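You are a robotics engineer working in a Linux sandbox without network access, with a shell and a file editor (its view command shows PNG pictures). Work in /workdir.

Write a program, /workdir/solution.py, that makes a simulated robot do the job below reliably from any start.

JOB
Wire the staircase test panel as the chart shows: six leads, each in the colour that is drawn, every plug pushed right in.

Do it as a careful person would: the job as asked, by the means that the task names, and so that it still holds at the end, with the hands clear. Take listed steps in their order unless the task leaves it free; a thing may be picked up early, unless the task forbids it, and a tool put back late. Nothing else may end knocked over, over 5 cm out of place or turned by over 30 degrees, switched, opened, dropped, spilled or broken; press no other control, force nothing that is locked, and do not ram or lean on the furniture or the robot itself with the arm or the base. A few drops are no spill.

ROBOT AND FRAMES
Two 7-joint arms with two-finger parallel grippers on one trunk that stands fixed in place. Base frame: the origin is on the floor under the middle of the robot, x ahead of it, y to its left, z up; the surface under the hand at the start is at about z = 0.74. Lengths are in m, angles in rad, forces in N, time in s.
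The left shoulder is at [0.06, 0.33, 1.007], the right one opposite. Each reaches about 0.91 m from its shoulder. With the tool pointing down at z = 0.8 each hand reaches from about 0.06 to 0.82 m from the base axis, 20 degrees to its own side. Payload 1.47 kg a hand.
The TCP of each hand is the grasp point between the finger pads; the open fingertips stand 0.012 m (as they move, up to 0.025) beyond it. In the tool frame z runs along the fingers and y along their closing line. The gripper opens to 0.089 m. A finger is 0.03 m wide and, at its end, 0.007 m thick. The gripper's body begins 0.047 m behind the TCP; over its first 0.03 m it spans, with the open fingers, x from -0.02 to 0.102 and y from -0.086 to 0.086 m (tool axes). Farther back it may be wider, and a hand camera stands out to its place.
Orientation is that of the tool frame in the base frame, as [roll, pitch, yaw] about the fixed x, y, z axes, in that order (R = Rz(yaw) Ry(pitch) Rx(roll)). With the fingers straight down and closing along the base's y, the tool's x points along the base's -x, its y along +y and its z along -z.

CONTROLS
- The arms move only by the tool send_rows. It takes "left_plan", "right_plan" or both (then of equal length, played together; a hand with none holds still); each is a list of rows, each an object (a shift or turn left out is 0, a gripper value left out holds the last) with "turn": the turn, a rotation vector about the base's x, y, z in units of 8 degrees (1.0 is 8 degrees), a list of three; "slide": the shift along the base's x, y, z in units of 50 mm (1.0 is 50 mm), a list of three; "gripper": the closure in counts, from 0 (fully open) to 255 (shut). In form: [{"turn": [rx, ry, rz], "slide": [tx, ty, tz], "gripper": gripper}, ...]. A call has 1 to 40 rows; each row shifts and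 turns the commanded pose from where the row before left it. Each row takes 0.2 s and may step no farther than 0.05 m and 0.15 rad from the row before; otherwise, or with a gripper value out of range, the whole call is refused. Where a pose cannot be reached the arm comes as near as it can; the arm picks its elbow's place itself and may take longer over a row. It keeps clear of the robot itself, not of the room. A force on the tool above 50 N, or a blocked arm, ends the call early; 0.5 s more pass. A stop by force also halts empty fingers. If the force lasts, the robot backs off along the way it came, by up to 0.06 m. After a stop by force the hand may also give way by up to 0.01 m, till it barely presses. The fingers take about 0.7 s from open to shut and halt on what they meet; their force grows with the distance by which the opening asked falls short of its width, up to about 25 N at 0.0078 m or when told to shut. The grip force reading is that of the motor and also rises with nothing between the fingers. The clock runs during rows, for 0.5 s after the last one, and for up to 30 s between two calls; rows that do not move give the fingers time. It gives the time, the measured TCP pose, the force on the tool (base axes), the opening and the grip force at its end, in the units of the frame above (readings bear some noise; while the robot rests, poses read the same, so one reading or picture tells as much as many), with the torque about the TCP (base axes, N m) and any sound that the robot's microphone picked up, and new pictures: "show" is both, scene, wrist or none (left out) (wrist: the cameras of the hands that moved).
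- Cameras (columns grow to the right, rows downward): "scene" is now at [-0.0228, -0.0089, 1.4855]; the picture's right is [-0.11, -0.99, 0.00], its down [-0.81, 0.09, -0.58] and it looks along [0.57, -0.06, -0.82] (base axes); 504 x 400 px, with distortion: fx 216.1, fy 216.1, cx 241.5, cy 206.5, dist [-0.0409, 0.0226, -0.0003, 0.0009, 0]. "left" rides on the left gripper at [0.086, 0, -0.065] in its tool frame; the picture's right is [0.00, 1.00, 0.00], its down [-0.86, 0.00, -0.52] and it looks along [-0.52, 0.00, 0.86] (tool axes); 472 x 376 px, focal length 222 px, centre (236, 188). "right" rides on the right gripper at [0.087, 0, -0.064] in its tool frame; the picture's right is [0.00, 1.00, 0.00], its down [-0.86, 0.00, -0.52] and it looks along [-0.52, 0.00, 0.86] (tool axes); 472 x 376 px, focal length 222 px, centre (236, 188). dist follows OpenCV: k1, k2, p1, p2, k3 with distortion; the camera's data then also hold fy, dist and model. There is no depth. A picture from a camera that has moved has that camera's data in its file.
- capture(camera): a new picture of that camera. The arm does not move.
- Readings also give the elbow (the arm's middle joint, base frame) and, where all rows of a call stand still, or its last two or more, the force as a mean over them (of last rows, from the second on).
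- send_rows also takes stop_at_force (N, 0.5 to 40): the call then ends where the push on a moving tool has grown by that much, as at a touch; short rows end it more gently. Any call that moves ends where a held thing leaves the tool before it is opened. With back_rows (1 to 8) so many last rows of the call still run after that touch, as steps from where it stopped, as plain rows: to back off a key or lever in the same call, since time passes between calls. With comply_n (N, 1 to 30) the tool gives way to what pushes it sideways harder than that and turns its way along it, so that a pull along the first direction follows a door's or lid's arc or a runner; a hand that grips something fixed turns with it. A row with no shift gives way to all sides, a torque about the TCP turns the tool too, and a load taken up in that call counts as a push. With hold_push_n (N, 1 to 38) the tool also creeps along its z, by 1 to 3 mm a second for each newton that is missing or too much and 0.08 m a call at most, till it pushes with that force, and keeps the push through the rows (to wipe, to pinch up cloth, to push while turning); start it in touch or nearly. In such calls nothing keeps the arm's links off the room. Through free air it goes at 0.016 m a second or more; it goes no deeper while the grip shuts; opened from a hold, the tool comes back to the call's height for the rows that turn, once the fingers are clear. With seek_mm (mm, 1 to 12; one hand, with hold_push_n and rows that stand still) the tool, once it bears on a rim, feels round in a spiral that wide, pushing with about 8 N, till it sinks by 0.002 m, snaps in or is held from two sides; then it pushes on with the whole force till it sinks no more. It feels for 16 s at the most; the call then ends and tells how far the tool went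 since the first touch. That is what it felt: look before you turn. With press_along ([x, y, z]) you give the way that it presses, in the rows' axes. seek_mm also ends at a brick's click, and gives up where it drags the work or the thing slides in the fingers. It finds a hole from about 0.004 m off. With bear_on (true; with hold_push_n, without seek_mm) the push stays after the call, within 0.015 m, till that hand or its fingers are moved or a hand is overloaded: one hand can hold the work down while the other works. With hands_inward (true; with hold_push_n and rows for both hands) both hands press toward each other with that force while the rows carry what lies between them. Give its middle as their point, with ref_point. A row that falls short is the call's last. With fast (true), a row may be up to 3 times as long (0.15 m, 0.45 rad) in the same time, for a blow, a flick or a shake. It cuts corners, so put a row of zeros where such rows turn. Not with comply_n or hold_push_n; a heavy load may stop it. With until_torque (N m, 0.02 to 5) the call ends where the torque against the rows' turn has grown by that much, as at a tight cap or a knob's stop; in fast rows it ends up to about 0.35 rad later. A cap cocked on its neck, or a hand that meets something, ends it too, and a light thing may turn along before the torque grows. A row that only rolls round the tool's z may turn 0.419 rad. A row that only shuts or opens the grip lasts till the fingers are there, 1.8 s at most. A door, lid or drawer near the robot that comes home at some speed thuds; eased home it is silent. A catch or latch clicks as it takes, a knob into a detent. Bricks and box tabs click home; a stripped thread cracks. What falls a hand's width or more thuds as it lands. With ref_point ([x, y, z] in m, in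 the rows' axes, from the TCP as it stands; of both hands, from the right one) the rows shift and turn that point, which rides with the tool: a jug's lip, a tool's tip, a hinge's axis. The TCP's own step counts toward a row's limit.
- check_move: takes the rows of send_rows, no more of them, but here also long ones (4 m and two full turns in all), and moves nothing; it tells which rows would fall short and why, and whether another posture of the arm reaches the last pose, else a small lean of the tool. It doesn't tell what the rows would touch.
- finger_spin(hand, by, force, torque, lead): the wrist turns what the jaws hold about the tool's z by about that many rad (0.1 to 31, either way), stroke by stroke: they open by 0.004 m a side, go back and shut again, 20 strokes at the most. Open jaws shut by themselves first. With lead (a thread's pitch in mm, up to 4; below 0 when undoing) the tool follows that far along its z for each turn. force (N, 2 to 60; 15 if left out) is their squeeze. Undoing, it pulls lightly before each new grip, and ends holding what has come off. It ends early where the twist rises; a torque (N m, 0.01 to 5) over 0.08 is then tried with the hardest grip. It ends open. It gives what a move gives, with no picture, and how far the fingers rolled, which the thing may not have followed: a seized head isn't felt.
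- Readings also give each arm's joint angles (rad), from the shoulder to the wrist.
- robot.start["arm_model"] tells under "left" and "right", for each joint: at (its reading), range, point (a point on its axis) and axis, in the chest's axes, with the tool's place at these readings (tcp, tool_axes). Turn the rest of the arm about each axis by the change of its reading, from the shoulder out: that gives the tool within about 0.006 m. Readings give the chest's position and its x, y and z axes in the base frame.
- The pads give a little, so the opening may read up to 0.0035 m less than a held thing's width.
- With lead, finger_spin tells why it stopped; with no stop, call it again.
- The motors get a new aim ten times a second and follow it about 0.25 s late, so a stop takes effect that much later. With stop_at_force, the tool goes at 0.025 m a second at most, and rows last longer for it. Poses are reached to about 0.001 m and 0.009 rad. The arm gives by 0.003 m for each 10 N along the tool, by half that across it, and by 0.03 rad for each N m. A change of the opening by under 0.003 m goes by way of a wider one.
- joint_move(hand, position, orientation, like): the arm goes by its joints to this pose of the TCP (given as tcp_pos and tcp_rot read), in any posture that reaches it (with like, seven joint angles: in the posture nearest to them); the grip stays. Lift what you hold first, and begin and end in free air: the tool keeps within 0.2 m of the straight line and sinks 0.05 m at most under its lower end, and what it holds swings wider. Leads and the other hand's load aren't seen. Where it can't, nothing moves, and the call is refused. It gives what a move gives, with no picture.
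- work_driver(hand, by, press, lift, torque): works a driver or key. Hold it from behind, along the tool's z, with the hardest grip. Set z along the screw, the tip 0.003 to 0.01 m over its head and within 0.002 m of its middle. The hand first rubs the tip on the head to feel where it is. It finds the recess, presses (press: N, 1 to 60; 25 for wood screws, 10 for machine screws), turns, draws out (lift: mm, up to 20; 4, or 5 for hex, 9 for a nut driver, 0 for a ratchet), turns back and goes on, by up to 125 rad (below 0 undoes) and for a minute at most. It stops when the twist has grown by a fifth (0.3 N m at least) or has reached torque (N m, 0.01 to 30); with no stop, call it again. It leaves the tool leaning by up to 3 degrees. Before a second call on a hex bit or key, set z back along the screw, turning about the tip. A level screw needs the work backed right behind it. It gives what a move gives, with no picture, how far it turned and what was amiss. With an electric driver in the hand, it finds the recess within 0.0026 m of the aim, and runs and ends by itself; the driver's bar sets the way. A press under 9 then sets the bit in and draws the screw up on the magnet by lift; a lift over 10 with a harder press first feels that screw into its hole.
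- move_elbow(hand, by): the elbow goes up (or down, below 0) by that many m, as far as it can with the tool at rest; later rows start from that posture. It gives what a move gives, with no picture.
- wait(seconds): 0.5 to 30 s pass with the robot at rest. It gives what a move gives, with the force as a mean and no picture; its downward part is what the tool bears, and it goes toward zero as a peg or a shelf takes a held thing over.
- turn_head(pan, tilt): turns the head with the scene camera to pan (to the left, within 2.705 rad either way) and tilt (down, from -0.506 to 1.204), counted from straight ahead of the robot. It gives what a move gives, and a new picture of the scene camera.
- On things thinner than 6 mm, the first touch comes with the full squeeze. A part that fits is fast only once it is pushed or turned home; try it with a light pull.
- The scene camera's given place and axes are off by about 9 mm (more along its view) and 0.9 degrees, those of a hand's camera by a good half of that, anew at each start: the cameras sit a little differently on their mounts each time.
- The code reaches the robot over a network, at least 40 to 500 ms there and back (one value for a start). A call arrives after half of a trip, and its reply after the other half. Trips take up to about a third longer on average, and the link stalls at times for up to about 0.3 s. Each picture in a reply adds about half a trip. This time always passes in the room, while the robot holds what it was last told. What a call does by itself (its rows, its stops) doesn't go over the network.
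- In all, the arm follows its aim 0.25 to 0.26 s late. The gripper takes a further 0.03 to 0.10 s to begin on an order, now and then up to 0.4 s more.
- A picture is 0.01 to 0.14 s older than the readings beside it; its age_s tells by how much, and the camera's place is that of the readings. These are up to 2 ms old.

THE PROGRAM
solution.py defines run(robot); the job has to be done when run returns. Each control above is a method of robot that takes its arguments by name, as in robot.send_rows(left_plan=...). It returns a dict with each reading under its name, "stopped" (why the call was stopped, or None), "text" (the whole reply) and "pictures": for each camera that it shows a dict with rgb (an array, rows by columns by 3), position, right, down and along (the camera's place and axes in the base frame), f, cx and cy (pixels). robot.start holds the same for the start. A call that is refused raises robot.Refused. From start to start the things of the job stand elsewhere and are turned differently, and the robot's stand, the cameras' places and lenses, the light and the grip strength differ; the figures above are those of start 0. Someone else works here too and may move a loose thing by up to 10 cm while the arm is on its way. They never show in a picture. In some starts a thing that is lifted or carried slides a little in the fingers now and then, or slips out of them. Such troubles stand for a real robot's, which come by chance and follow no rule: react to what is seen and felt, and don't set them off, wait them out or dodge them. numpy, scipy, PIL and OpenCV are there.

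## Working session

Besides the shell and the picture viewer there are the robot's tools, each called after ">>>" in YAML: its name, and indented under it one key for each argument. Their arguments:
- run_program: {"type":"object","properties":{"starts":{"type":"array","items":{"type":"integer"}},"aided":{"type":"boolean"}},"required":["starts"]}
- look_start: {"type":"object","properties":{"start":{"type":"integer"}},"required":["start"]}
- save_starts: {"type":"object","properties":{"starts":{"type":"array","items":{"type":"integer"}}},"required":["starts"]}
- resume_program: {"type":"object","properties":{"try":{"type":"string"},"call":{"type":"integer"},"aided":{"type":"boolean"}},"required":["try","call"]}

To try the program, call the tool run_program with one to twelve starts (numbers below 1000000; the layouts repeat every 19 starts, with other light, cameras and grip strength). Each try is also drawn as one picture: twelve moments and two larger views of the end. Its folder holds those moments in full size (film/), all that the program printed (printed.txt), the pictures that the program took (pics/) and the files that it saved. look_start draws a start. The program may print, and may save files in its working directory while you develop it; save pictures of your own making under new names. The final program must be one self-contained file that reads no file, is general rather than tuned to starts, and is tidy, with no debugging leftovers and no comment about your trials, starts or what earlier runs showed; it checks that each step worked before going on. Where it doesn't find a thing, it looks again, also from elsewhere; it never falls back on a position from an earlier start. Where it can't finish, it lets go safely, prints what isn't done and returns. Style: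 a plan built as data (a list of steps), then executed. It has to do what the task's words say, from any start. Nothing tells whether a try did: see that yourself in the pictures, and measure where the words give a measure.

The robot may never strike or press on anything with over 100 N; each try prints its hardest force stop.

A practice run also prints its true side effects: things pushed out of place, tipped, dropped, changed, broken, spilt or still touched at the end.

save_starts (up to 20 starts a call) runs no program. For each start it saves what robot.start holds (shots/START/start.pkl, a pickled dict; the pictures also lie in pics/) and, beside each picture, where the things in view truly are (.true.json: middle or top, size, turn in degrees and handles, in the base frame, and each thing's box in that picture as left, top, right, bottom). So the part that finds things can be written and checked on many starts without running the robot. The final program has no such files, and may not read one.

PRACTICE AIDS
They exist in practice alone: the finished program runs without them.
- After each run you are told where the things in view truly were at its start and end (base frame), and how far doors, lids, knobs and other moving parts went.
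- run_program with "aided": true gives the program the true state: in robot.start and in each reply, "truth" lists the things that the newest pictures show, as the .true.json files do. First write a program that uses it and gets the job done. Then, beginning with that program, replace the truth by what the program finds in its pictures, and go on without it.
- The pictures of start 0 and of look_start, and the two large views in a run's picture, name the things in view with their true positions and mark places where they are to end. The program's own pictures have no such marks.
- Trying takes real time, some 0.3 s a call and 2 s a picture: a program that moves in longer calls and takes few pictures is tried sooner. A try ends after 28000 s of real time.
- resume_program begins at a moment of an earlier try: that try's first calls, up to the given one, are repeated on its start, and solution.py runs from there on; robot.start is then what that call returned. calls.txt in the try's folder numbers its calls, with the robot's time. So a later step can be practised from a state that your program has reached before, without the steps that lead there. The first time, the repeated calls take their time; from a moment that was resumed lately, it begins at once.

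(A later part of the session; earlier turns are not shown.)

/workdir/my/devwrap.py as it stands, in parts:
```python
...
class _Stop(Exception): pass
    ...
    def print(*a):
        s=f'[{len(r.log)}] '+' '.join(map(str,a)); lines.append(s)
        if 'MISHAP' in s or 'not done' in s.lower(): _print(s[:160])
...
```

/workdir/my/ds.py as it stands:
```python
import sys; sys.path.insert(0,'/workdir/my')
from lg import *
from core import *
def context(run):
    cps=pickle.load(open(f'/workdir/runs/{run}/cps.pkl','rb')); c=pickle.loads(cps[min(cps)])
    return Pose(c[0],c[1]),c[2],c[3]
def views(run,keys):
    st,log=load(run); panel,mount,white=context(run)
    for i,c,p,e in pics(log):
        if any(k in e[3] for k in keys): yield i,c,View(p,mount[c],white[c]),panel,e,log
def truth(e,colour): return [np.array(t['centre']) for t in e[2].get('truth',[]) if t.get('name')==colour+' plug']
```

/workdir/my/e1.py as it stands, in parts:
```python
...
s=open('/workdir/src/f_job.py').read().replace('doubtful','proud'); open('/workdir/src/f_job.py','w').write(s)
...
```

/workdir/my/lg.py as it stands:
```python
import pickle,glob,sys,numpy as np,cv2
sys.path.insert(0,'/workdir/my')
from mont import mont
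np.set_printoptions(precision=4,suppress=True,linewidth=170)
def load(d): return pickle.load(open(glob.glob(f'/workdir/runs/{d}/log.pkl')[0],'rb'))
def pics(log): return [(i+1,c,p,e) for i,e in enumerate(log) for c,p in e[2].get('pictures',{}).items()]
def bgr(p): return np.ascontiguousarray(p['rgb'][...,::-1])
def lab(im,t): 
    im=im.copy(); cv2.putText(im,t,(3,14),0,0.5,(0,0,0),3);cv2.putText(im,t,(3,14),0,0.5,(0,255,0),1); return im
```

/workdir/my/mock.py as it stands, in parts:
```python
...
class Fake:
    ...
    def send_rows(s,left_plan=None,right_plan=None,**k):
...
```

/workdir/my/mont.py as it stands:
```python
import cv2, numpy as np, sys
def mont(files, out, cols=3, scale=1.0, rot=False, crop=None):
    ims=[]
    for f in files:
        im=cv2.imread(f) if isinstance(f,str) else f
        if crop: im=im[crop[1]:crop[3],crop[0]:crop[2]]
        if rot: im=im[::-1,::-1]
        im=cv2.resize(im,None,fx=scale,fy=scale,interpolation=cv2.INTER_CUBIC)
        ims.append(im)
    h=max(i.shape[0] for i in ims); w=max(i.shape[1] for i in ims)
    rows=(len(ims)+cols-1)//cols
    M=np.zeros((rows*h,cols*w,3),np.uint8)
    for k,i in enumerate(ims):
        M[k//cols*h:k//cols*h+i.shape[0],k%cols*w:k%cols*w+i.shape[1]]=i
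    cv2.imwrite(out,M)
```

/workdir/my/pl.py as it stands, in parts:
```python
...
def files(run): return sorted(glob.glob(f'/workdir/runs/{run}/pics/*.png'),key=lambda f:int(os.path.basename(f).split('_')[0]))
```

>>> run_program:
  starts: [12345,314159,200,311,418,533,651,766,877,992,1111,1224]

```text
start 12345: the program ran to its end; ended at 634 s after 311 calls; force stops 0; side effects: none; picture: runs/022_start12345/film.png
truly, at the start (base frame, m): red test lead middle [0.588, 0.3, 0.754]; red plug middle [0.443, 0.314, 0.758], turned -90.0 degrees; red plug middle [0.498, 0.28, 0.758], turned -90.0 degrees; red test lead middle [0.589, -0.34, 0.754]; red plug middle [0.444, -0.326, 0.758], turned -90.0 degrees; red plug middle [0.499, -0.36, 0.758], turned -90.0 degrees; yellow test lead middle [0.588, 0.168, 0.754]; yellow plug middle [0.443, 0.182, 0.758], turned -90.0 degrees; yellow plug middle [0.498, 0.148, 0.758], turned -90.0 degrees; yellow test lead middle [0.588, -0.404, 0.754]; yellow plug middle [0.444, -0.39, 0.758], turned -90.0 degrees; yellow plug middle [0.499, -0.424, 0.758], turned -90.0 degrees; blue test lead middle [0.588, 0.234, 0.754]; blue plug middle [0.443, 0.248, 0.758], turned -90.0 degrees; blue plug middle [0.498, 0.214, 0.758], turned -90.0 degrees; black test lead middle [0.589, -0.274, 0.754]
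truly, at the end (base frame, m): red test lead middle [0.608, 0.022, 0.838]; red plug middle [0.512, 0.0, 0.804], turned -135.0 degrees; red plug middle [0.562, 0.035, 0.803], turned -90.0 degrees; red test lead middle [0.555, 0.04, 0.873]; red plug middle [0.562, 0.085, 0.803], turned -90.0 degrees; red plug middle [0.497, 0.085, 0.804], turned 45.0 degrees; yellow test lead middle [0.626, -0.123, 0.825]; yellow plug middle [0.562, -0.045, 0.804], turned -137.0 degrees; yellow plug middle [0.562, -0.15, 0.804], turned -90.0 degrees; yellow test lead middle [0.58, -0.117, 0.856]; yellow plug middle [0.512, -0.045, 0.804], turned -90.0 degrees; yellow plug middle [0.512, -0.15, 0.804], turned 28.0 degrees; blue test lead middle [0.551, -0.182, 0.857]; blue plug middle [0.447, -0.195, 0.804], turned -135.0 degrees; blue plug middle [0.512, -0.195, 0.804], turned -90.0 degrees; black test lead middle [0.509, -0.018, 0.871]

start 314159: the program ran to its end; ended at 607 s after 305 calls; force stops 0; side effects: none; picture: runs/022_start314159/film.png
truly, at the start (base frame, m): red test lead middle [0.538, 0.3, 0.754]; red plug middle [0.393, 0.314, 0.758], turned -90.0 degrees; red plug middle [0.448, 0.28, 0.758], turned -90.0 degrees; red test lead middle [0.539, -0.34, 0.754]; red plug middle [0.394, -0.326, 0.758], turned -90.0 degrees; red plug middle [0.449, -0.36, 0.758], turned -90.0 degrees; yellow test lead middle [0.538, 0.168, 0.754]; yellow plug middle [0.393, 0.182, 0.758], turned -90.0 degrees; yellow plug middle [0.448, 0.148, 0.758], turned -90.0 degrees; yellow test lead middle [0.538, -0.404, 0.754]; yellow plug middle [0.394, -0.39, 0.758], turned -90.0 degrees; yellow plug middle [0.449, -0.424, 0.758], turned -90.0 degrees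; blue test lead middle [0.538, 0.234, 0.754]; blue plug middle [0.393, 0.248, 0.758], turned -90.0 degrees; blue plug middle [0.448, 0.214, 0.758], turned -90.0 degrees; black test lead middle [0.539, -0.274, 0.754]
truly, at the end (base frame, m): red test lead middle [0.558, 0.024, 0.838]; red plug middle [0.462, 0.0, 0.804], turned -135.0 degrees; red plug middle [0.512, 0.035, 0.804], turned -92.0 degrees; red test lead middle [0.504, 0.022, 0.859]; red plug middle [0.512, 0.085, 0.803], turned -91.0 degrees; red plug middle [0.447, 0.085, 0.804], turned -7.0 degrees; yellow test lead middle [0.577, -0.122, 0.828]; yellow plug middle [0.512, -0.045, 0.804], turned -137.0 degrees; yellow plug middle [0.512, -0.15, 0.804], turned -89.0 degrees; yellow test lead middle [0.531, -0.121, 0.844]; yellow plug middle [0.462, -0.045, 0.803], turned -91.0 degrees; yellow plug middle [0.462, -0.15, 0.804], turned -4.0 degrees; blue test lead middle [0.502, -0.188, 0.847]; blue plug middle [0.397, -0.195, 0.804], turned -135.0 degrees; blue plug middle [0.462, -0.195, 0.804], turned -90.0 degrees; black test lead middle [0.466, -0.006, 0.859]

start 200: the program ran to its end; ended at 667 s after 296 calls; force stops 0; side effects: none; picture: runs/022_start200/film.png
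truly, at the start (base frame, m): red test lead middle [0.638, 0.3, 0.754]; red plug middle [0.493, 0.314, 0.758], turned -90.0 degrees; red plug middle [0.548, 0.28, 0.758], turned -90.0 degrees; red test lead middle [0.639, -0.34, 0.754]; red plug middle [0.494, -0.326, 0.758], turned -90.0 degrees; red plug middle [0.549, -0.36, 0.758], turned -90.0 degrees; yellow test lead middle [0.638, 0.168, 0.754]; yellow plug middle [0.493, 0.182, 0.758], turned -90.0 degrees; yellow plug middle [0.548, 0.148, 0.758], turned -90.0 degrees; yellow test lead middle [0.638, -0.404, 0.754]; yellow plug middle [0.494, -0.39, 0.758], turned -90.0 degrees; yellow plug middle [0.549, -0.424, 0.758], turned -90.0 degrees; blue test lead middle [0.638, 0.234, 0.754]; blue plug middle [0.493, 0.248, 0.758], turned -90.0 degrees; blue plug middle [0.548, 0.214, 0.758], turned -90.0 degrees; black test lead middle [0.639, -0.274, 0.754]
truly, at the end (base frame, m): red test lead middle [0.653, 0.0, 0.832]; red plug middle [0.562, 0.0, 0.804], turned -138.0 degrees; red plug middle [0.612, 0.035, 0.804], turned -134.0 degrees; red test lead middle [0.604, 0.022, 0.86]; red plug middle [0.612, 0.085, 0.804], turned -90.0 degrees; red plug middle [0.547, 0.085, 0.804], turned -4.0 degrees; yellow test lead middle [0.678, -0.124, 0.833]; yellow plug middle [0.612, -0.045, 0.804], turned -136.0 degrees; yellow plug middle [0.612, -0.15, 0.804], turned -90.0 degrees; yellow test lead middle [0.625, -0.109, 0.831]; yellow plug middle [0.562, -0.045, 0.803], turned -91.0 degrees; yellow plug middle [0.562, -0.15, 0.804], turned 73.0 degrees; blue test lead middle [0.6, -0.19, 0.831]; blue plug middle [0.498, -0.195, 0.804], turned -167.0 degrees; blue plug middle [0.562, -0.195, 0.804], turned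 -90.0 degrees; black test lead middle [0.565, -0.005, 0.86]

start 311: the program ran to its end; ended at 612 s after 302 calls; force stops 0; side effects: none; picture: runs/022_start311/film.png
truly, at the start (base frame, m): red test lead middle [0.638, 0.3, 0.754]; red plug middle [0.493, 0.314, 0.758], turned -90.0 degrees; red plug middle [0.548, 0.28, 0.758], turned -90.0 degrees; red test lead middle [0.639, -0.34, 0.754]; red plug middle [0.494, -0.326, 0.758], turned -90.0 degrees; red plug middle [0.549, -0.36, 0.758], turned -90.0 degrees; yellow test lead middle [0.638, 0.168, 0.754]; yellow plug middle [0.493, 0.182, 0.758], turned -90.0 degrees; yellow plug middle [0.548, 0.148, 0.758], turned -90.0 degrees; yellow test lead middle [0.638, -0.404, 0.754]; yellow plug middle [0.494, -0.39, 0.758], turned -90.0 degrees; yellow plug middle [0.549, -0.424, 0.758], turned -90.0 degrees; blue test lead middle [0.638, 0.234, 0.754]; blue plug middle [0.493, 0.248, 0.758], turned -90.0 degrees; blue plug middle [0.548, 0.214, 0.758], turned -90.0 degrees; black test lead middle [0.639, -0.274, 0.754]
truly, at the end (base frame, m): red test lead middle [0.653, -0.001, 0.837]; red plug middle [0.562, 0.0, 0.804], turned -168.0 degrees; red plug middle [0.612, 0.035, 0.804], turned -135.0 degrees; red test lead middle [0.604, 0.037, 0.888]; red plug middle [0.612, 0.085, 0.804], turned -90.0 degrees; red plug middle [0.547, 0.085, 0.804], turned 0.0 degrees; yellow test lead middle [0.677, -0.124, 0.83]; yellow plug middle [0.612, -0.045, 0.804], turned -138.0 degrees; yellow plug middle [0.612, -0.15, 0.803], turned -91.0 degrees; yellow test lead middle [0.625, -0.107, 0.832]; yellow plug middle [0.562, -0.045, 0.803], turned -90.0 degrees; yellow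 plug middle [0.562, -0.15, 0.804], turned 73.0 degrees; blue test lead middle [0.601, -0.181, 0.856]; blue plug middle [0.497, -0.195, 0.803], turned -135.0 degrees; blue plug middle [0.562, -0.195, 0.803], turned -92.0 degrees; black test lead middle [0.563, -0.018, 0.855]

start 418: the program ran to its end; ended at 636 s after 319 calls; force stops 0; side effects: none; picture: runs/022_start418/film.png
truly, at the start (base frame, m): red test lead middle [0.538, 0.25, 0.754]; red plug middle [0.393, 0.264, 0.758], turned -90.0 degrees; red plug middle [0.448, 0.23, 0.758], turned -90.0 degrees; red test lead middle [0.539, -0.39, 0.754]; red plug middle [0.394, -0.376, 0.758], turned -90.0 degrees; red plug middle [0.449, -0.41, 0.758], turned -90.0 degrees; yellow test lead middle [0.538, 0.118, 0.754]; yellow plug middle [0.393, 0.132, 0.758], turned -90.0 degrees; yellow plug middle [0.448, 0.098, 0.758], turned -90.0 degrees; yellow test lead middle [0.538, -0.454, 0.754]; yellow plug middle [0.394, -0.44, 0.758], turned -90.0 degrees; yellow plug middle [0.449, -0.474, 0.758], turned -90.0 degrees; blue test lead middle [0.538, 0.184, 0.754]; blue plug middle [0.393, 0.198, 0.758], turned -90.0 degrees; blue plug middle [0.448, 0.164, 0.758], turned -90.0 degrees; black test lead middle [0.539, -0.324, 0.754]
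truly, at the end (base frame, m): red test lead middle [0.556, -0.024, 0.84]; red plug middle [0.462, -0.05, 0.803], turned -134.0 degrees; red plug middle [0.511, -0.015, 0.803], turned -90.0 degrees; red test lead middle [0.504, -0.009, 0.873]; red plug middle [0.511, 0.035, 0.803], turned -90.0 degrees; red plug middle [0.446, 0.035, 0.804], turned 46.0 degrees; yellow test lead middle [0.578, -0.173, 0.835]; yellow plug middle [0.512, -0.095, 0.803], turned -135.0 degrees; yellow plug middle [0.512, -0.2, 0.804], turned -90.0 degrees; yellow test lead middle [0.528, -0.161, 0.83]; yellow plug middle [0.462, -0.095, 0.804], turned -91.0 degrees; yellow plug middle [0.462, -0.2, 0.804], turned 29.0 degrees; blue test lead middle [0.501, -0.238, 0.839]; blue plug middle [0.397, -0.245, 0.804], turned -135.0 degrees; blue plug middle [0.462, -0.245, 0.804], turned -89.0 degrees; black test lead middle [0.458, -0.067, 0.873]

start 533: the program ran to its end; ended at 616 s after 317 calls; force stops 0; side effects: none; picture: runs/022_start533/film.png
truly, at the start (base frame, m): red test lead middle [0.488, 0.25, 0.754]; red plug middle [0.344, 0.264, 0.758], turned -90.0 degrees; red plug middle [0.399, 0.23, 0.758], turned -90.0 degrees; red test lead middle [0.488, -0.39, 0.754]; red plug middle [0.344, -0.376, 0.758], turned -90.0 degrees; red plug middle [0.399, -0.41, 0.758], turned -90.0 degrees; yellow test lead middle [0.488, 0.117, 0.754]; yellow plug middle [0.344, 0.132, 0.758], turned -90.0 degrees; yellow plug middle [0.399, 0.098, 0.758], turned -90.0 degrees; yellow test lead middle [0.488, -0.455, 0.754]; yellow plug middle [0.344, -0.44, 0.758], turned -90.0 degrees; yellow plug middle [0.399, -0.474, 0.758], turned -90.0 degrees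; blue test lead middle [0.488, 0.183, 0.754]; blue plug middle [0.344, 0.198, 0.758], turned -90.0 degrees; blue plug middle [0.399, 0.164, 0.758], turned -90.0 degrees; black test lead middle [0.489, -0.324, 0.754]
truly, at the end (base frame, m): red test lead middle [0.508, -0.025, 0.839]; red plug middle [0.412, -0.05, 0.804], turned -137.0 degrees; red plug middle [0.462, -0.015, 0.804], turned -92.0 degrees; red test lead middle [0.447, -0.008, 0.866]; red plug middle [0.462, 0.035, 0.804], turned -90.0 degrees; red plug middle [0.397, 0.035, 0.804], turned 46.0 degrees; yellow test lead middle [0.526, -0.172, 0.826]; yellow plug middle [0.462, -0.095, 0.803], turned -138.0 degrees; yellow plug middle [0.462, -0.2, 0.804], turned -90.0 degrees; yellow test lead middle [0.48, -0.172, 0.843]; yellow plug middle [0.412, -0.095, 0.804], turned -93.0 degrees; yellow plug middle [0.412, -0.2, 0.804], turned 0.0 degrees; blue test lead middle [0.451, -0.237, 0.845]; blue plug middle [0.347, -0.245, 0.804], turned -134.0 degrees; blue plug middle [0.412, -0.245, 0.804], turned -89.0 degrees; black test lead middle [0.411, -0.067, 0.864]

start 651: the program ran to its end; ended at 715 s after 325 calls; force stops 0; side effects: none; picture: runs/022_start651/film.png
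truly, at the start (base frame, m): red test lead middle [0.538, 0.25, 0.754]; red plug middle [0.393, 0.264, 0.758], turned -90.0 degrees; red plug middle [0.448, 0.23, 0.758], turned -90.0 degrees; red test lead middle [0.539, -0.39, 0.754]; red plug middle [0.394, -0.376, 0.758], turned -90.0 degrees; red plug middle [0.449, -0.41, 0.758], turned -90.0 degrees; yellow test lead middle [0.538, 0.118, 0.754]; yellow plug middle [0.393, 0.132, 0.758], turned -90.0 degrees; yellow plug middle [0.448, 0.098, 0.758], turned -90.0 degrees; yellow test lead middle [0.538, -0.454, 0.754]; yellow plug middle [0.394, -0.44, 0.758], turned -90.0 degrees; yellow plug middle [0.449, -0.474, 0.758], turned -90.0 degrees; blue test lead middle [0.538, 0.184, 0.754]; blue plug middle [0.393, 0.198, 0.758], turned -90.0 degrees; blue plug middle [0.448, 0.164, 0.758], turned -90.0 degrees; black test lead middle [0.539, -0.324, 0.754]
truly, at the end (base frame, m): red test lead middle [0.558, -0.029, 0.842]; red plug middle [0.462, -0.05, 0.803], turned -179.0 degrees; red plug middle [0.512, -0.015, 0.803], turned -91.0 degrees; red test lead middle [0.502, -0.012, 0.874]; red plug middle [0.512, 0.035, 0.803], turned -88.0 degrees; red plug middle [0.447, 0.035, 0.804], turned 45.0 degrees; yellow test lead middle [0.577, -0.173, 0.828]; yellow plug middle [0.512, -0.095, 0.803], turned -151.0 degrees; yellow plug middle [0.512, -0.2, 0.804], turned -91.0 degrees; yellow test lead middle [0.529, -0.171, 0.847]; yellow plug middle [0.462, -0.095, 0.804], turned -91.0 degrees; yellow plug middle [0.462, -0.2, 0.804], turned 29.0 degrees; blue test lead middle [0.502, -0.237, 0.849]; blue plug middle [0.397, -0.245, 0.804], turned -136.0 degrees; blue plug middle [0.462, -0.245, 0.804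], turned -91.0 degrees; black test lead middle [0.458, -0.067, 0.875]
Planning anew after inspect: the left hand fell short of its goal

start 766: the program ran to its end; ended at 705 s after 328 calls; force stops 0; side effects: none; picture: runs/022_start766/film.png
truly, at the start (base frame, m): red test lead middle [0.488, 0.25, 0.754]; red plug middle [0.343, 0.264, 0.758], turned -90.0 degrees; red plug middle [0.398, 0.23, 0.758], turned -90.0 degrees; red test lead middle [0.489, -0.39, 0.754]; red plug middle [0.344, -0.376, 0.758], turned -90.0 degrees; red plug middle [0.399, -0.41, 0.758], turned -90.0 degrees; yellow test lead middle [0.488, 0.118, 0.754]; yellow plug middle [0.343, 0.132, 0.758], turned -90.0 degrees; yellow plug middle [0.398, 0.098, 0.758], turned -90.0 degrees; yellow test lead middle [0.488, -0.454, 0.754]; yellow plug middle [0.344, -0.44, 0.758], turned -90.0 degrees; yellow plug middle [0.399, -0.474, 0.758], turned -90.0 degrees; blue test lead middle [0.488, 0.183, 0.754]; blue plug middle [0.343, 0.198, 0.758], turned -90.0 degrees; blue plug middle [0.398, 0.164, 0.758], turned -90.0 degrees; black test lead middle [0.489, -0.324, 0.754]
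truly, at the end (base frame, m): red test lead middle [0.506, -0.02, 0.838]; red plug middle [0.411, -0.049, 0.804], turned -137.0 degrees; red plug middle [0.461, -0.014, 0.804], turned -89.0 degrees; red test lead middle [0.474, -0.008, 0.868]; red plug middle [0.461, 0.036, 0.803], turned -89.0 degrees; red plug middle [0.396, 0.036, 0.804], turned -2.0 degrees; yellow test lead middle [0.526, -0.171, 0.829]; yellow plug middle [0.461, -0.094, 0.804], turned -158.0 degrees; yellow plug middle [0.462, -0.199, 0.804], turned -90.0 degrees; yellow test lead middle [0.48, -0.172, 0.843]; yellow plug middle [0.411, -0.094, 0.804], turned -92.0 degrees; yellow plug middle [0.412, -0.199, 0.804], turned 0.0 degrees; blue test lead middle [0.452, -0.237, 0.847]; blue plug middle [0.347, -0.245, 0.804], turned -136.0 degrees; blue plug middle [0.412, -0.244, 0.803], turned -90.0 degrees; black test lead middle [0.413, -0.067, 0.854]
Planning anew after insert (the red lead from FUSE OUT to DOWN C): the left hand fell short of its goal
Planning anew after insert (the red lead from FUSE IN to L): the plug did not go home in L

start 877: the program ran to its end; ended at 638 s after 327 calls; force stops 0; side effects: none; picture: runs/022_start877/film.png
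truly, at the start (base frame, m): red test lead middle [0.538, 0.3, 0.754]; red plug middle [0.393, 0.314, 0.758], turned -90.0 degrees; red plug middle [0.448, 0.28, 0.758], turned -90.0 degrees; red test lead middle [0.539, -0.34, 0.754]; red plug middle [0.394, -0.326, 0.758], turned -90.0 degrees; red plug middle [0.449, -0.36, 0.758], turned -90.0 degrees; yellow test lead middle [0.538, 0.168, 0.754]; yellow plug middle [0.393, 0.182, 0.758], turned -90.0 degrees; yellow plug middle [0.448, 0.148, 0.758], turned -90.0 degrees; yellow test lead middle [0.538, -0.404, 0.754]; yellow plug middle [0.394, -0.39, 0.758], turned -90.0 degrees; yellow plug middle [0.449, -0.424, 0.758], turned -90.0 degrees; blue test lead middle [0.538, 0.234, 0.754]; blue plug middle [0.393, 0.248, 0.758], turned -90.0 degrees; blue plug middle [0.448, 0.214, 0.758], turned -90.0 degrees; black test lead middle [0.539, -0.274, 0.754]
truly, at the end (base frame, m): red test lead middle [0.557, 0.028, 0.837]; red plug middle [0.462, 0.0, 0.804], turned -135.0 degrees; red plug middle [0.512, 0.035, 0.804], turned -90.0 degrees; red test lead middle [0.505, 0.022, 0.859]; red plug middle [0.512, 0.085, 0.804], turned -90.0 degrees; red plug middle [0.447, 0.085, 0.804], turned -5.0 degrees; yellow test lead middle [0.577, -0.122, 0.829]; yellow plug middle [0.512, -0.045, 0.803], turned -136.0 degrees; yellow plug middle [0.512, -0.15, 0.804], turned -89.0 degrees; yellow test lead middle [0.53, -0.121, 0.845]; yellow plug middle [0.462, -0.045, 0.804], turned -90.0 degrees; yellow plug middle [0.462, -0.15, 0.804], turned -3.0 degrees; blue test lead middle [0.502, -0.187, 0.848]; blue plug middle [0.397, -0.195, 0.804], turned -134.0 degrees; blue plug middle [0.462, -0.195, 0.804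], turned -90.0 degrees; black test lead middle [0.465, -0.005, 0.859]
Planning anew after inspect: the right hand fell short of its goal

start 992: the program ran to its end; ended at 719 s after 313 calls; force stops 0; side effects: none; picture: runs/022_start992/film.png
truly, at the start (base frame, m): red test lead middle [0.588, 0.3, 0.754]; red plug middle [0.443, 0.314, 0.758], turned -90.0 degrees; red plug middle [0.498, 0.28, 0.758], turned -90.0 degrees; red test lead middle [0.589, -0.34, 0.754]; red plug middle [0.444, -0.326, 0.758], turned -90.0 degrees; red plug middle [0.499, -0.36, 0.758], turned -90.0 degrees; yellow test lead middle [0.588, 0.168, 0.754]; yellow plug middle [0.443, 0.182, 0.758], turned -90.0 degrees; yellow plug middle [0.498, 0.148, 0.758], turned -90.0 degrees; yellow test lead middle [0.588, -0.404, 0.754]; yellow plug middle [0.444, -0.39, 0.758], turned -90.0 degrees; yellow plug middle [0.499, -0.424, 0.758], turned -90.0 degrees; blue test lead middle [0.588, 0.234, 0.754]; blue plug middle [0.443, 0.248, 0.758], turned -90.0 degrees; blue plug middle [0.498, 0.214, 0.758], turned -90.0 degrees; black test lead middle [0.589, -0.274, 0.754]
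truly, at the end (base frame, m): red test lead middle [0.607, 0.027, 0.839]; red plug middle [0.512, 0.0, 0.804], turned -135.0 degrees; red plug middle [0.562, 0.035, 0.803], turned -90.0 degrees; red test lead middle [0.546, 0.042, 0.867]; red plug middle [0.562, 0.085, 0.804], turned -90.0 degrees; red plug middle [0.497, 0.085, 0.804], turned 45.0 degrees; yellow test lead middle [0.629, -0.123, 0.833]; yellow plug middle [0.562, -0.045, 0.804], turned -137.0 degrees; yellow plug middle [0.562, -0.15, 0.804], turned -90.0 degrees; yellow test lead middle [0.58, -0.118, 0.857]; yellow plug middle [0.512, -0.045, 0.804], turned -91.0 degrees; yellow plug middle [0.512, -0.15, 0.804], turned 30.0 degrees; blue test lead middle [0.551, -0.182, 0.858]; blue plug middle [0.447, -0.195, 0.804], turned -136.0 degrees; blue plug middle [0.512, -0.195, 0.803], turned -90.0 degrees; black test lead middle [0.51, -0.018, 0.866]

start 1111: the program ran to its end; ended at 611 s after 300 calls; force stops 0; side effects: none; picture: runs/022_start1111/film.png
truly, at the start (base frame, m): red test lead middle [0.588, 0.3, 0.754]; red plug middle [0.444, 0.314, 0.758], turned -90.0 degrees; red plug middle [0.499, 0.28, 0.758], turned -90.0 degrees; red test lead middle [0.588, -0.34, 0.754]; red plug middle [0.444, -0.326, 0.758], turned -90.0 degrees; red plug middle [0.499, -0.36, 0.758], turned -90.0 degrees; yellow test lead middle [0.588, 0.167, 0.754]; yellow plug middle [0.444, 0.182, 0.758], turned -90.0 degrees; yellow plug middle [0.499, 0.148, 0.758], turned -90.0 degrees; yellow test lead middle [0.588, -0.405, 0.754]; yellow plug middle [0.444, -0.39, 0.758], turned -90.0 degrees; yellow plug middle [0.499, -0.424, 0.758], turned -90.0 degrees; blue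 test lead middle [0.588, 0.233, 0.754]; blue plug middle [0.444, 0.248, 0.758], turned -90.0 degrees; blue plug middle [0.499, 0.214, 0.758], turned -90.0 degrees; black test lead middle [0.589, -0.274, 0.754]
truly, at the end (base frame, m): red test lead middle [0.608, 0.023, 0.84]; red plug middle [0.512, 0.0, 0.803], turned -134.0 degrees; red plug middle [0.562, 0.035, 0.803], turned -92.0 degrees; red test lead middle [0.556, 0.033, 0.873]; red plug middle [0.562, 0.085, 0.804], turned -90.0 degrees; red plug middle [0.497, 0.085, 0.804], turned 38.0 degrees; yellow test lead middle [0.628, -0.125, 0.833]; yellow plug middle [0.562, -0.045, 0.804], turned -138.0 degrees; yellow plug middle [0.562, -0.15, 0.803], turned -91.0 degrees; yellow test lead middle [0.578, -0.112, 0.83]; yellow plug middle [0.512, -0.045, 0.804], turned -92.0 degrees; yellow plug middle [0.512, -0.15, 0.804], turned 29.0 degrees; blue test lead middle [0.55, -0.185, 0.837]; blue plug middle [0.447, -0.195, 0.803], turned -133.0 degrees; blue plug middle [0.512, -0.195, 0.804], turned -91.0 degrees; black test lead middle [0.509, -0.018, 0.871]

start 1224: the program ran to its end; ended at 685 s after 319 calls; force stops 0; side effects: none; picture: runs/022_start1224/film.png
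truly, at the start (base frame, m): red test lead middle [0.538, 0.3, 0.754]; red plug middle [0.393, 0.314, 0.758], turned -90.0 degrees; red plug middle [0.448, 0.28, 0.758], turned -90.0 degrees; red test lead middle [0.539, -0.34, 0.754]; red plug middle [0.394, -0.326, 0.758], turned -90.0 degrees; red plug middle [0.449, -0.36, 0.758], turned -90.0 degrees; yellow test lead middle [0.538, 0.168, 0.754]; yellow plug middle [0.393, 0.182, 0.758], turned -90.0 degrees; yellow plug middle [0.448, 0.148, 0.758], turned -90.0 degrees; yellow test lead middle [0.538, -0.404, 0.754]; yellow plug middle [0.394, -0.39, 0.758], turned -90.0 degrees; yellow plug middle [0.449, -0.424, 0.758], turned -90.0 degrees; blue test lead middle [0.538, 0.234, 0.754]; blue plug middle [0.393, 0.248, 0.758], turned -90.0 degrees; blue plug middle [0.448, 0.214, 0.758], turned -90.0 degrees; black test lead middle [0.539, -0.274, 0.754]
truly, at the end (base frame, m): red test lead middle [0.558, 0.019, 0.837]; red plug middle [0.462, 0.0, 0.804], turned -137.0 degrees; red plug middle [0.512, 0.035, 0.804], turned -91.0 degrees; red test lead middle [0.504, 0.021, 0.858]; red plug middle [0.512, 0.085, 0.804], turned -91.0 degrees; red plug middle [0.447, 0.085, 0.804], turned -13.0 degrees; yellow test lead middle [0.577, -0.122, 0.827]; yellow plug middle [0.512, -0.045, 0.804], turned -138.0 degrees; yellow plug middle [0.512, -0.15, 0.804], turned -90.0 degrees; yellow test lead middle [0.53, -0.122, 0.842]; yellow plug middle [0.462, -0.045, 0.804], turned -91.0 degrees; yellow plug middle [0.462, -0.15, 0.804], turned 1.0 degrees; blue test lead middle [0.502, -0.187, 0.846]; blue plug middle [0.397, -0.195, 0.803], turned -135.0 degrees; blue plug middle [0.462, -0.195, 0.804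], turned -90.0 degrees; black test lead middle [0.465, -0.006, 0.858]
```

```bash
cd /workdir; cat my/pl.py; cat my/pp.py; ls runs/022_start651; ls runs/022_start651/pics | tail -8; tail -25 runs/022_start651/calls.txt | cut -c1-260; echo; tail -25 runs/022_start877/calls.txt | cut -c1-260
```

```text
from ds import *
import json,os
def pic(f):
    p=json.load(open(f[:-3]+'json')); p['rgb']=np.ascontiguousarray(cv2.imread(f)[...,::-1]); return p
def files(run): return sorted(glob.glob(f'/workdir/runs/{run}/pics/*.png'),key=lambda f:int(os.path.basename(f).split('_')[0]))
# pp.py RUN a b cols scale : montage of a run's pics/
from lg import *
import os
fs=[f for f in sorted(glob.glob(f'/workdir/runs/{sys.argv[1]}/pics/*.png')) if int(sys.argv[2])<=int(os.path.basename(f).split('_')[0])<=int(sys.argv[3])]
mont([lab(cv2.imread(f),os.path.basename(f)) for f in fs],'/workdir/my/m.png',int(sys.argv[4]),float(sys.argv[5]))
calls.txt
film
film.png
pics
printed.txt
solution.py
354_left.json
354_left.png
356_right.json
356_right.png
368_left.json
368_left.png
369_right.json
369_right.png
301 648.1 s capture
302 651.6 s send_rows
303 653.2 s send_rows
304 654.2 s send_rows
305 655.4 s send_rows
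306 656.6 s send_rows
307 658.5 s send_rows
308 662.8 s send_rows
309 663.1 s capture
310 665.1 s send_rows
311 665.4 s capture
312 666.7 s send_rows
313 667.7 s send_rows
314 668.7 s send_rows
315 678.3 s send_rows
316 679.5 s send_rows
317 686.4 s send_rows
318 688.6 s send_rows
319 694.8 s send_rows
320 700.4 s send_rows
321 706.6 s send_rows
322 706.8 s capture
323 707.2 s capture
324 709.1 s send_rows
325 714.7 s send_rows

303 581.5 s send_rows
304 583.1 s send_rows
305 583.3 s capture
306 586.4 s send_rows
307 587.9 s send_rows
308 588.9 s send_rows
309 589.9 s send_rows
310 591.0 s send_rows
311 594.4 s send_rows
312 594.6 s capture
313 596.5 s send_rows
314 596.6 s capture
315 597.7 s send_rows
316 598.6 s send_rows
317 603.4 s send_rows
318 604.4 s send_rows
319 611.4 s send_rows
320 613.4 s send_rows
321 619.4 s send_rows
322 624.9 s send_rows
323 631.0 s send_rows
324 631.1 s capture
325 631.3 s capture
326 633.0 s send_rows
327 638.4 s send_rows
```

```bash
cd /workdir/my && cat > fin.py <<'E'
# fin.py PREFIX : last inspect pictures (crop round the panel) of each run
from lg import *
from pl import files
import os
runs=sorted((os.path.basename(d) for d in glob.glob(f'/workdir/runs/{sys.argv[1]}*')),key=lambda s:int(s.split('start')[1]))
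a,b=int(sys.argv[2]),int(sys.argv[3]); ims=[]
for r in runs[a:b]:
    for f in files(r)[-2:]: ims.append(lab(np.ascontiguousarray(cv2.imread(f)[50:290,70:410]),r[4:]+' '+os.path.basename(f)[:-4]))
mont(ims,'/workdir/my/m.png',4,1.4)
E
python fin.py 022 0 6
```

```text
(no output)
```

View /workdir/my/m.png

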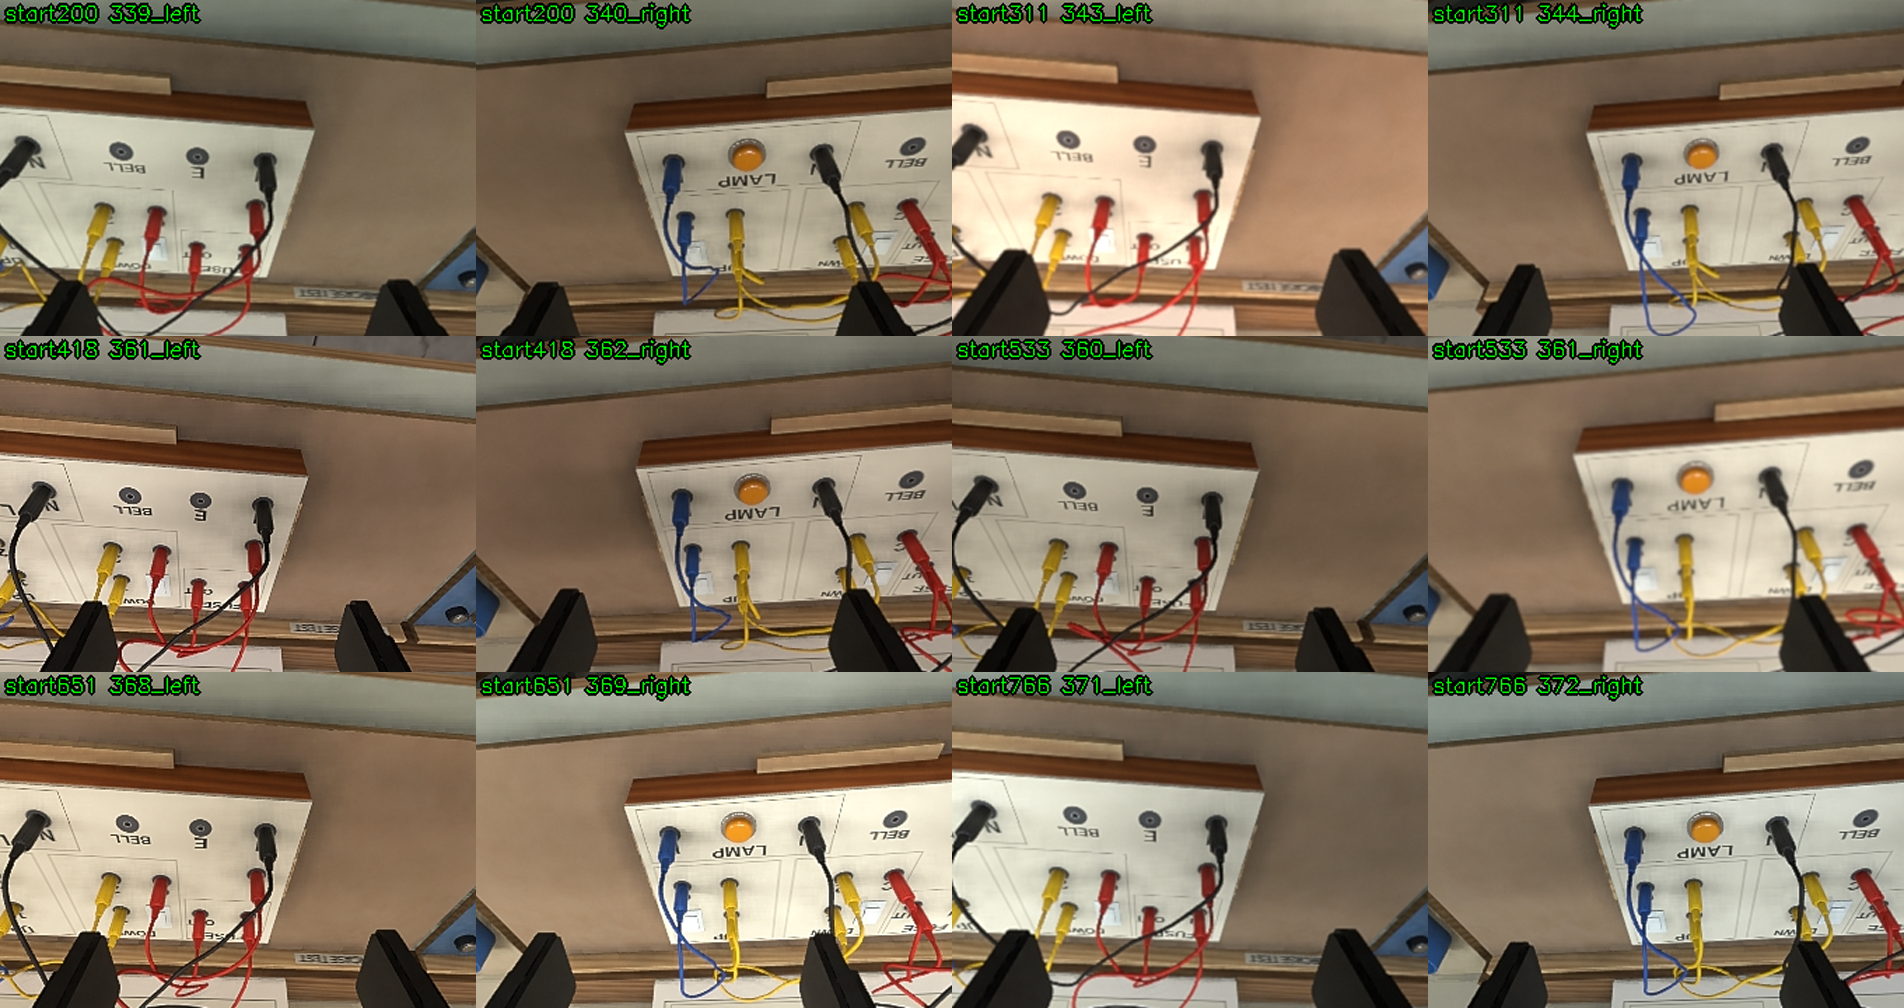

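```bash
cd /workdir/my && python fin.py 022 6 12
```

```text
(no output)
```

View /workdir/my/m.png

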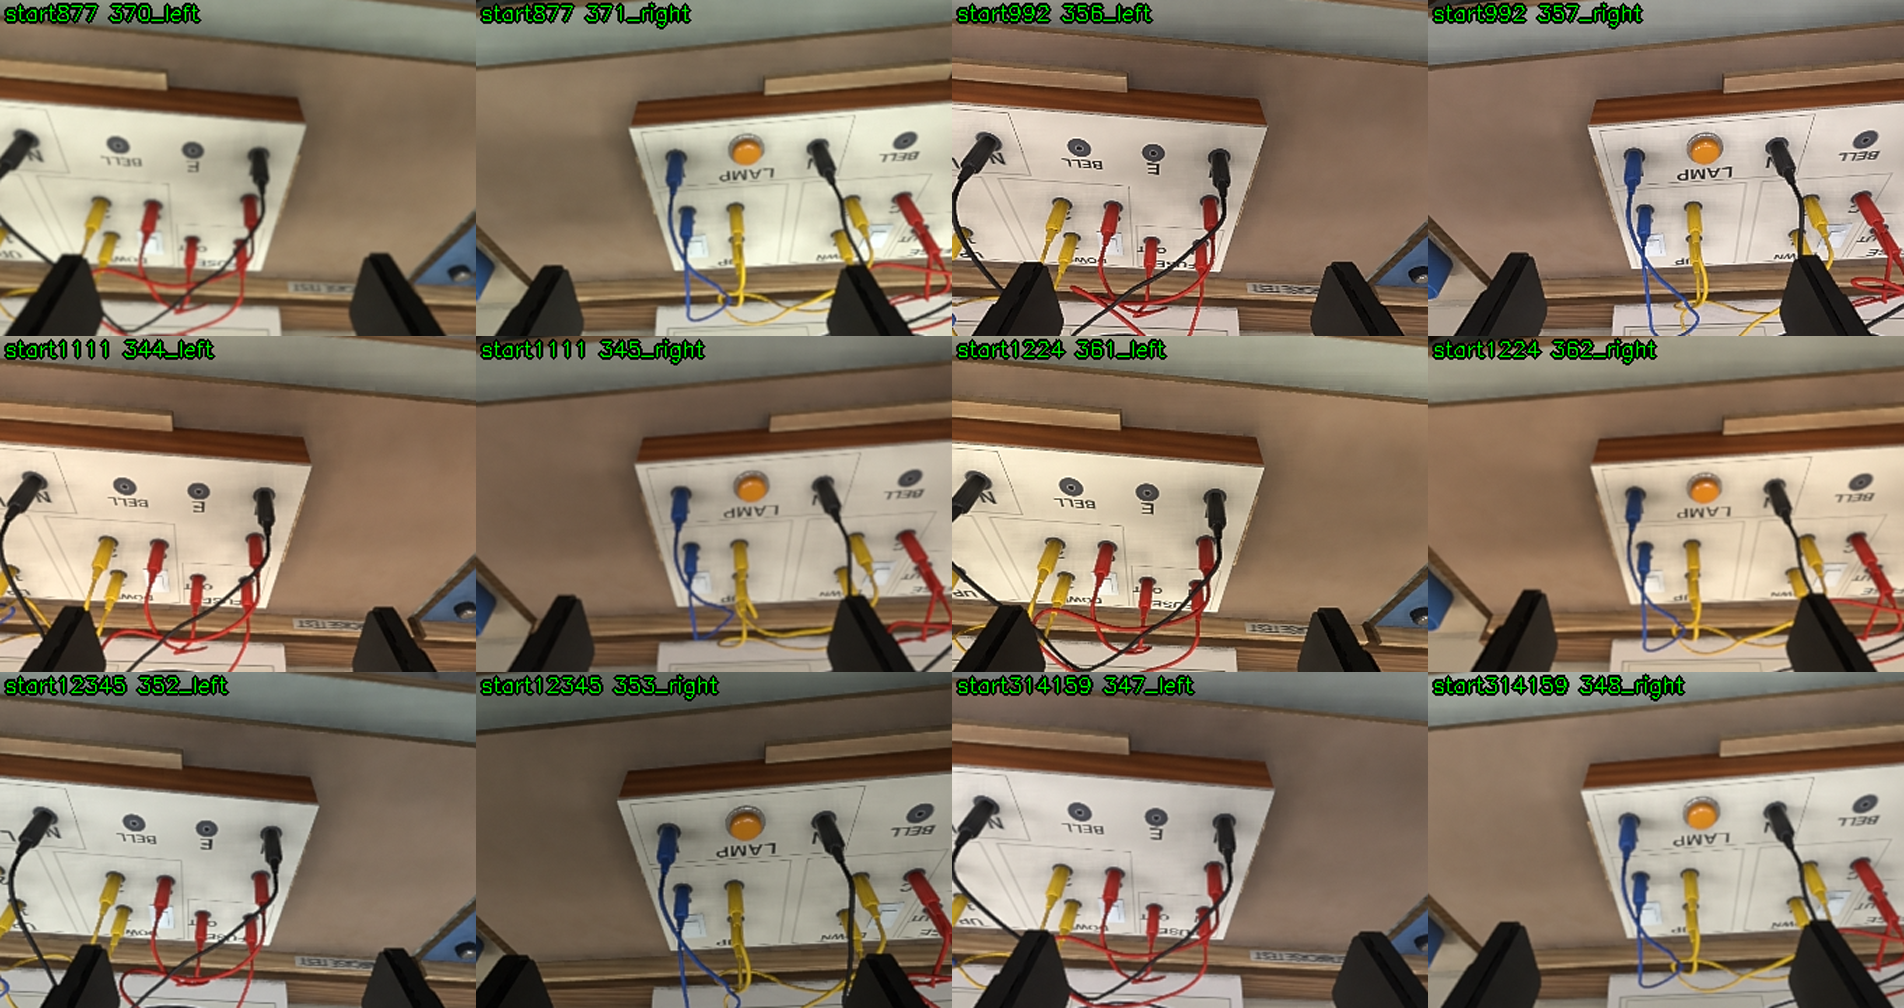

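```bash
cd /workdir && python - <<'E'
import json,glob,os
for l in open('runs/022_start766/calls.txt').read().split('\n')[110:185]: print(l,end=' | ')
print()
for f in sorted(glob.glob('runs/022_start766/pics/*.json'),key=lambda f:int(os.path.basename(f).split('_')[0]))[26:46]:
    j=json.load(open(f)); print(os.path.basename(f),[round(x,3) for x in j['position']])
E
```

```text
111 250.3 s send_rows | 112 250.6 s capture | 113 252.7 s send_rows | 114 253.0 s capture | 115 254.3 s send_rows | 116 255.3 s send_rows | 117 256.3 s send_rows | 118 261.3 s send_rows | 119 262.5 s send_rows | 120 269.4 s send_rows | 121 273.0 s send_rows | 122 273.2 s capture | 123 275.3 s send_rows | 124 276.9 s send_rows | 125 278.9 s send_rows | 126 280.1 s send_rows | 127 282.6 s send_rows | 128 282.9 s capture | 129 286.3 s send_rows | 130 287.9 s send_rows | 131 288.8 s send_rows | 132 290.2 s send_rows | 133 291.4 s send_rows | 134 292.6 s send_rows | 135 296.4 s send_rows | 136 296.7 s capture | 137 300.1 s send_rows | 138 301.1 s send_rows | 139 302.6 s send_rows | 140 304.9 s send_rows | 141 306.1 s send_rows | 142 309.9 s send_rows | 143 311.4 s send_rows | 144 313.2 s send_rows | 145 313.5 s capture | 146 315.5 s send_rows | 147 315.8 s capture | 148 317.1 s send_rows | 149 318.1 s send_rows | 150 329.5 s send_rows | 151 330.9 s send_rows | 152 337.9 s send_rows | 153 339.6 s send_rows | 154 340.1 s capture | 155 343.6 s send_rows | 156 345.1 s send_rows | 157 346.5 s send_rows | 158 347.7 s send_rows | 159 348.9 s send_rows | 160 352.5 s send_rows | 161 352.7 s capture | 162 355.5 s send_rows | 163 355.7 s capture | 164 357.1 s send_rows | 165 362.3 s send_rows | 166 363.5 s send_rows | 167 370.5 s send_rows | 168 373.5 s send_rows | 169 373.8 s capture | 170 375.7 s send_rows |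 171 377.3 s send_rows | 172 379.3 s send_rows | 173 380.4 s send_rows | 174 383.6 s send_rows | 175 385.6 s joint_move | 176 385.9 s capture | 177 389.2 s send_rows | 178 390.9 s send_rows | 179 392.0 s send_rows | 180 393.4 s send_rows | 181 394.6 s send_rows | 182 395.8 s send_rows | 183 399.5 s send_rows | 184 399.8 s capture | 185 402.8 s send_rows | 
140_right.json [0.444, -0.331, 1.012]
142_left.json [0.503, -0.197, 0.933]
152_left.json [0.422, 0.244, 0.951]
158_right.json [0.413, 0.163, 1.024]
167_left.json [0.397, 0.266, 0.952]
177_left.json [0.503, 0.115, 1.012]
179_right.json [0.562, -0.014, 0.929]
187_right.json [0.453, -0.123, 1.103]
195_left.json [0.447, 0.079, 1.011]
197_right.json [0.505, -0.049, 0.934]
204_right.json [0.423, -0.389, 0.954]
211_left.json [0.469, -0.309, 1.024]
220_right.json [0.446, -0.411, 0.951]
230_right.json [0.496, -0.097, 1.011]
232_left.json [0.559, 0.032, 0.927]
240_left.json [0.444, 0.126, 1.102]
247_right.json [0.431, -0.094, 1.012]
249_left.json [0.504, 0.036, 0.913]
260_right.json [0.434, -0.096, 1.008]
262_left.json [0.505, 0.036, 0.91]
```

```bash
cd /workdir && cat > solution.py <<'E'
def run(robot):
    print(robot.start["text"][:1500])
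    r = robot.send_rows(left_plan=[{}] * 4, right_plan=[{}] * 4)
    print({k: r[k] for k in r if 'tcp' in k})
E
```

```text
(no output)
```

>>> resume_program:
  try: "022_start766"
  call: 142

```text
start 766: the program ran to its end; ended at 312 s after 1 calls; force stops 0; side effects: red lead a is still touched; red lead b is still touched; picture: runs/023_start766/film.png
truly, at the start (base frame, m): red test lead middle [0.488, 0.25, 0.754]; red plug middle [0.343, 0.264, 0.758], turned -90.0 degrees; red plug middle [0.398, 0.23, 0.758], turned -90.0 degrees; red test lead middle [0.489, -0.39, 0.754]; red plug middle [0.344, -0.376, 0.758], turned -90.0 degrees; red plug middle [0.399, -0.41, 0.758], turned -90.0 degrees; yellow test lead middle [0.488, 0.118, 0.754]; yellow plug middle [0.343, 0.132, 0.758], turned -90.0 degrees; yellow plug middle [0.398, 0.098, 0.758], turned -90.0 degrees; yellow test lead middle [0.488, -0.454, 0.754]; yellow plug middle [0.344, -0.44, 0.758], turned -90.0 degrees; yellow plug middle [0.399, -0.474, 0.758], turned -90.0 degrees; blue test lead middle [0.488, 0.183, 0.754]; blue plug middle [0.343, 0.198, 0.758], turned -90.0 degrees; blue plug middle [0.398, 0.164, 0.758], turned -90.0 degrees; black test lead middle [0.489, -0.324, 0.754]
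truly, at the end (base frame, m): red test lead middle [0.536, 0.036, 1.008]; red plug middle [0.473, 0.164, 1.018], turned -89.0 degrees; red plug middle [0.463, -0.015, 1.009], turned -90.0 degrees; red test lead middle [0.489, -0.39, 0.754]; red plug middle [0.344, -0.376, 0.758], turned -90.0 degrees; red plug middle [0.399, -0.41, 0.758], turned -90.0 degrees; yellow test lead middle [0.527, -0.172, 0.83]; yellow plug middle [0.462, -0.095, 0.804], turned -158.0 degrees; yellow plug middle [0.462, -0.2, 0.804], turned -90.0 degrees; yellow test lead middle [0.48, -0.172, 0.844]; yellow plug middle [0.412, -0.095, 0.804], turned -91.0 degrees; yellow plug middle [0.412, -0.2, 0.804], turned 0.0 degrees; blue test lead middle [0.488, 0.183, 0.754]; blue plug middle [0.343, 0.198, 0.758], turned -90.0 degrees; blue plug middle [0.398, 0.164, 0.758], turned -90.0 degrees; black test lead middle [0.489, -0.324, 0.754]
time_s: 309.9
left_tcp_pos: [0.455, 0.1663, 1.0374]
left_tcp_rot: [2.964, 0.002, -0.005]
left_force: [0.1, 0.3, -0.1]
left_wrist_torque: [-0.02, -0.03, -0.04]
left_grip_width: 0.0124
left_gripper_force: 27.4
left_joint angles: [0.414, -0.22, -0.098, 2.091, 0.159, 1.222, 0.262]
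left_elbow: [0.0507, 0.3394, 1.3039]
right_tcp_pos: [0.4628, -0.0246, 1.0357]
right_tcp_rot: [-2.791, 0.002, -0.007]
right_force: [-0.3, 0.5, 0.5]
right_wrist_torque: [-0.04, -0.04, 0.0]
right_grip_width: 0.012
right_gripper_force: 27.9
right_joint angles: [0.4, -0.056, 0.126, 1.977, 0.354, 1.065, 0.384]
right_elbow: [0.0901, -0.3114, 1.3015]
left joints allow a turn about the tool's z of: [3.316, -2.793]
right joints allow a turn about the tool's z of: [2.618, -3.316]
chest position: [-0.0002, 0.0002, 1.007]
chest axes: [[1.0, -0.0001, 0.0001], [0.0001, 1.0, -0.0001], [-0.0001, 0.0001, 1.0]]
head pan, tilt: [-0.227, 1.023]
{'left_tcp_pos': [0.4543, 0.1669, 1.0366], 'left_tcp_rot': [2.962, 0.003, -0.005], 'right_tcp_pos': [0.4626, -0.0248, 1.0352], 'right_tcp_rot': [-2.791, 0.002, -0.009]}
```

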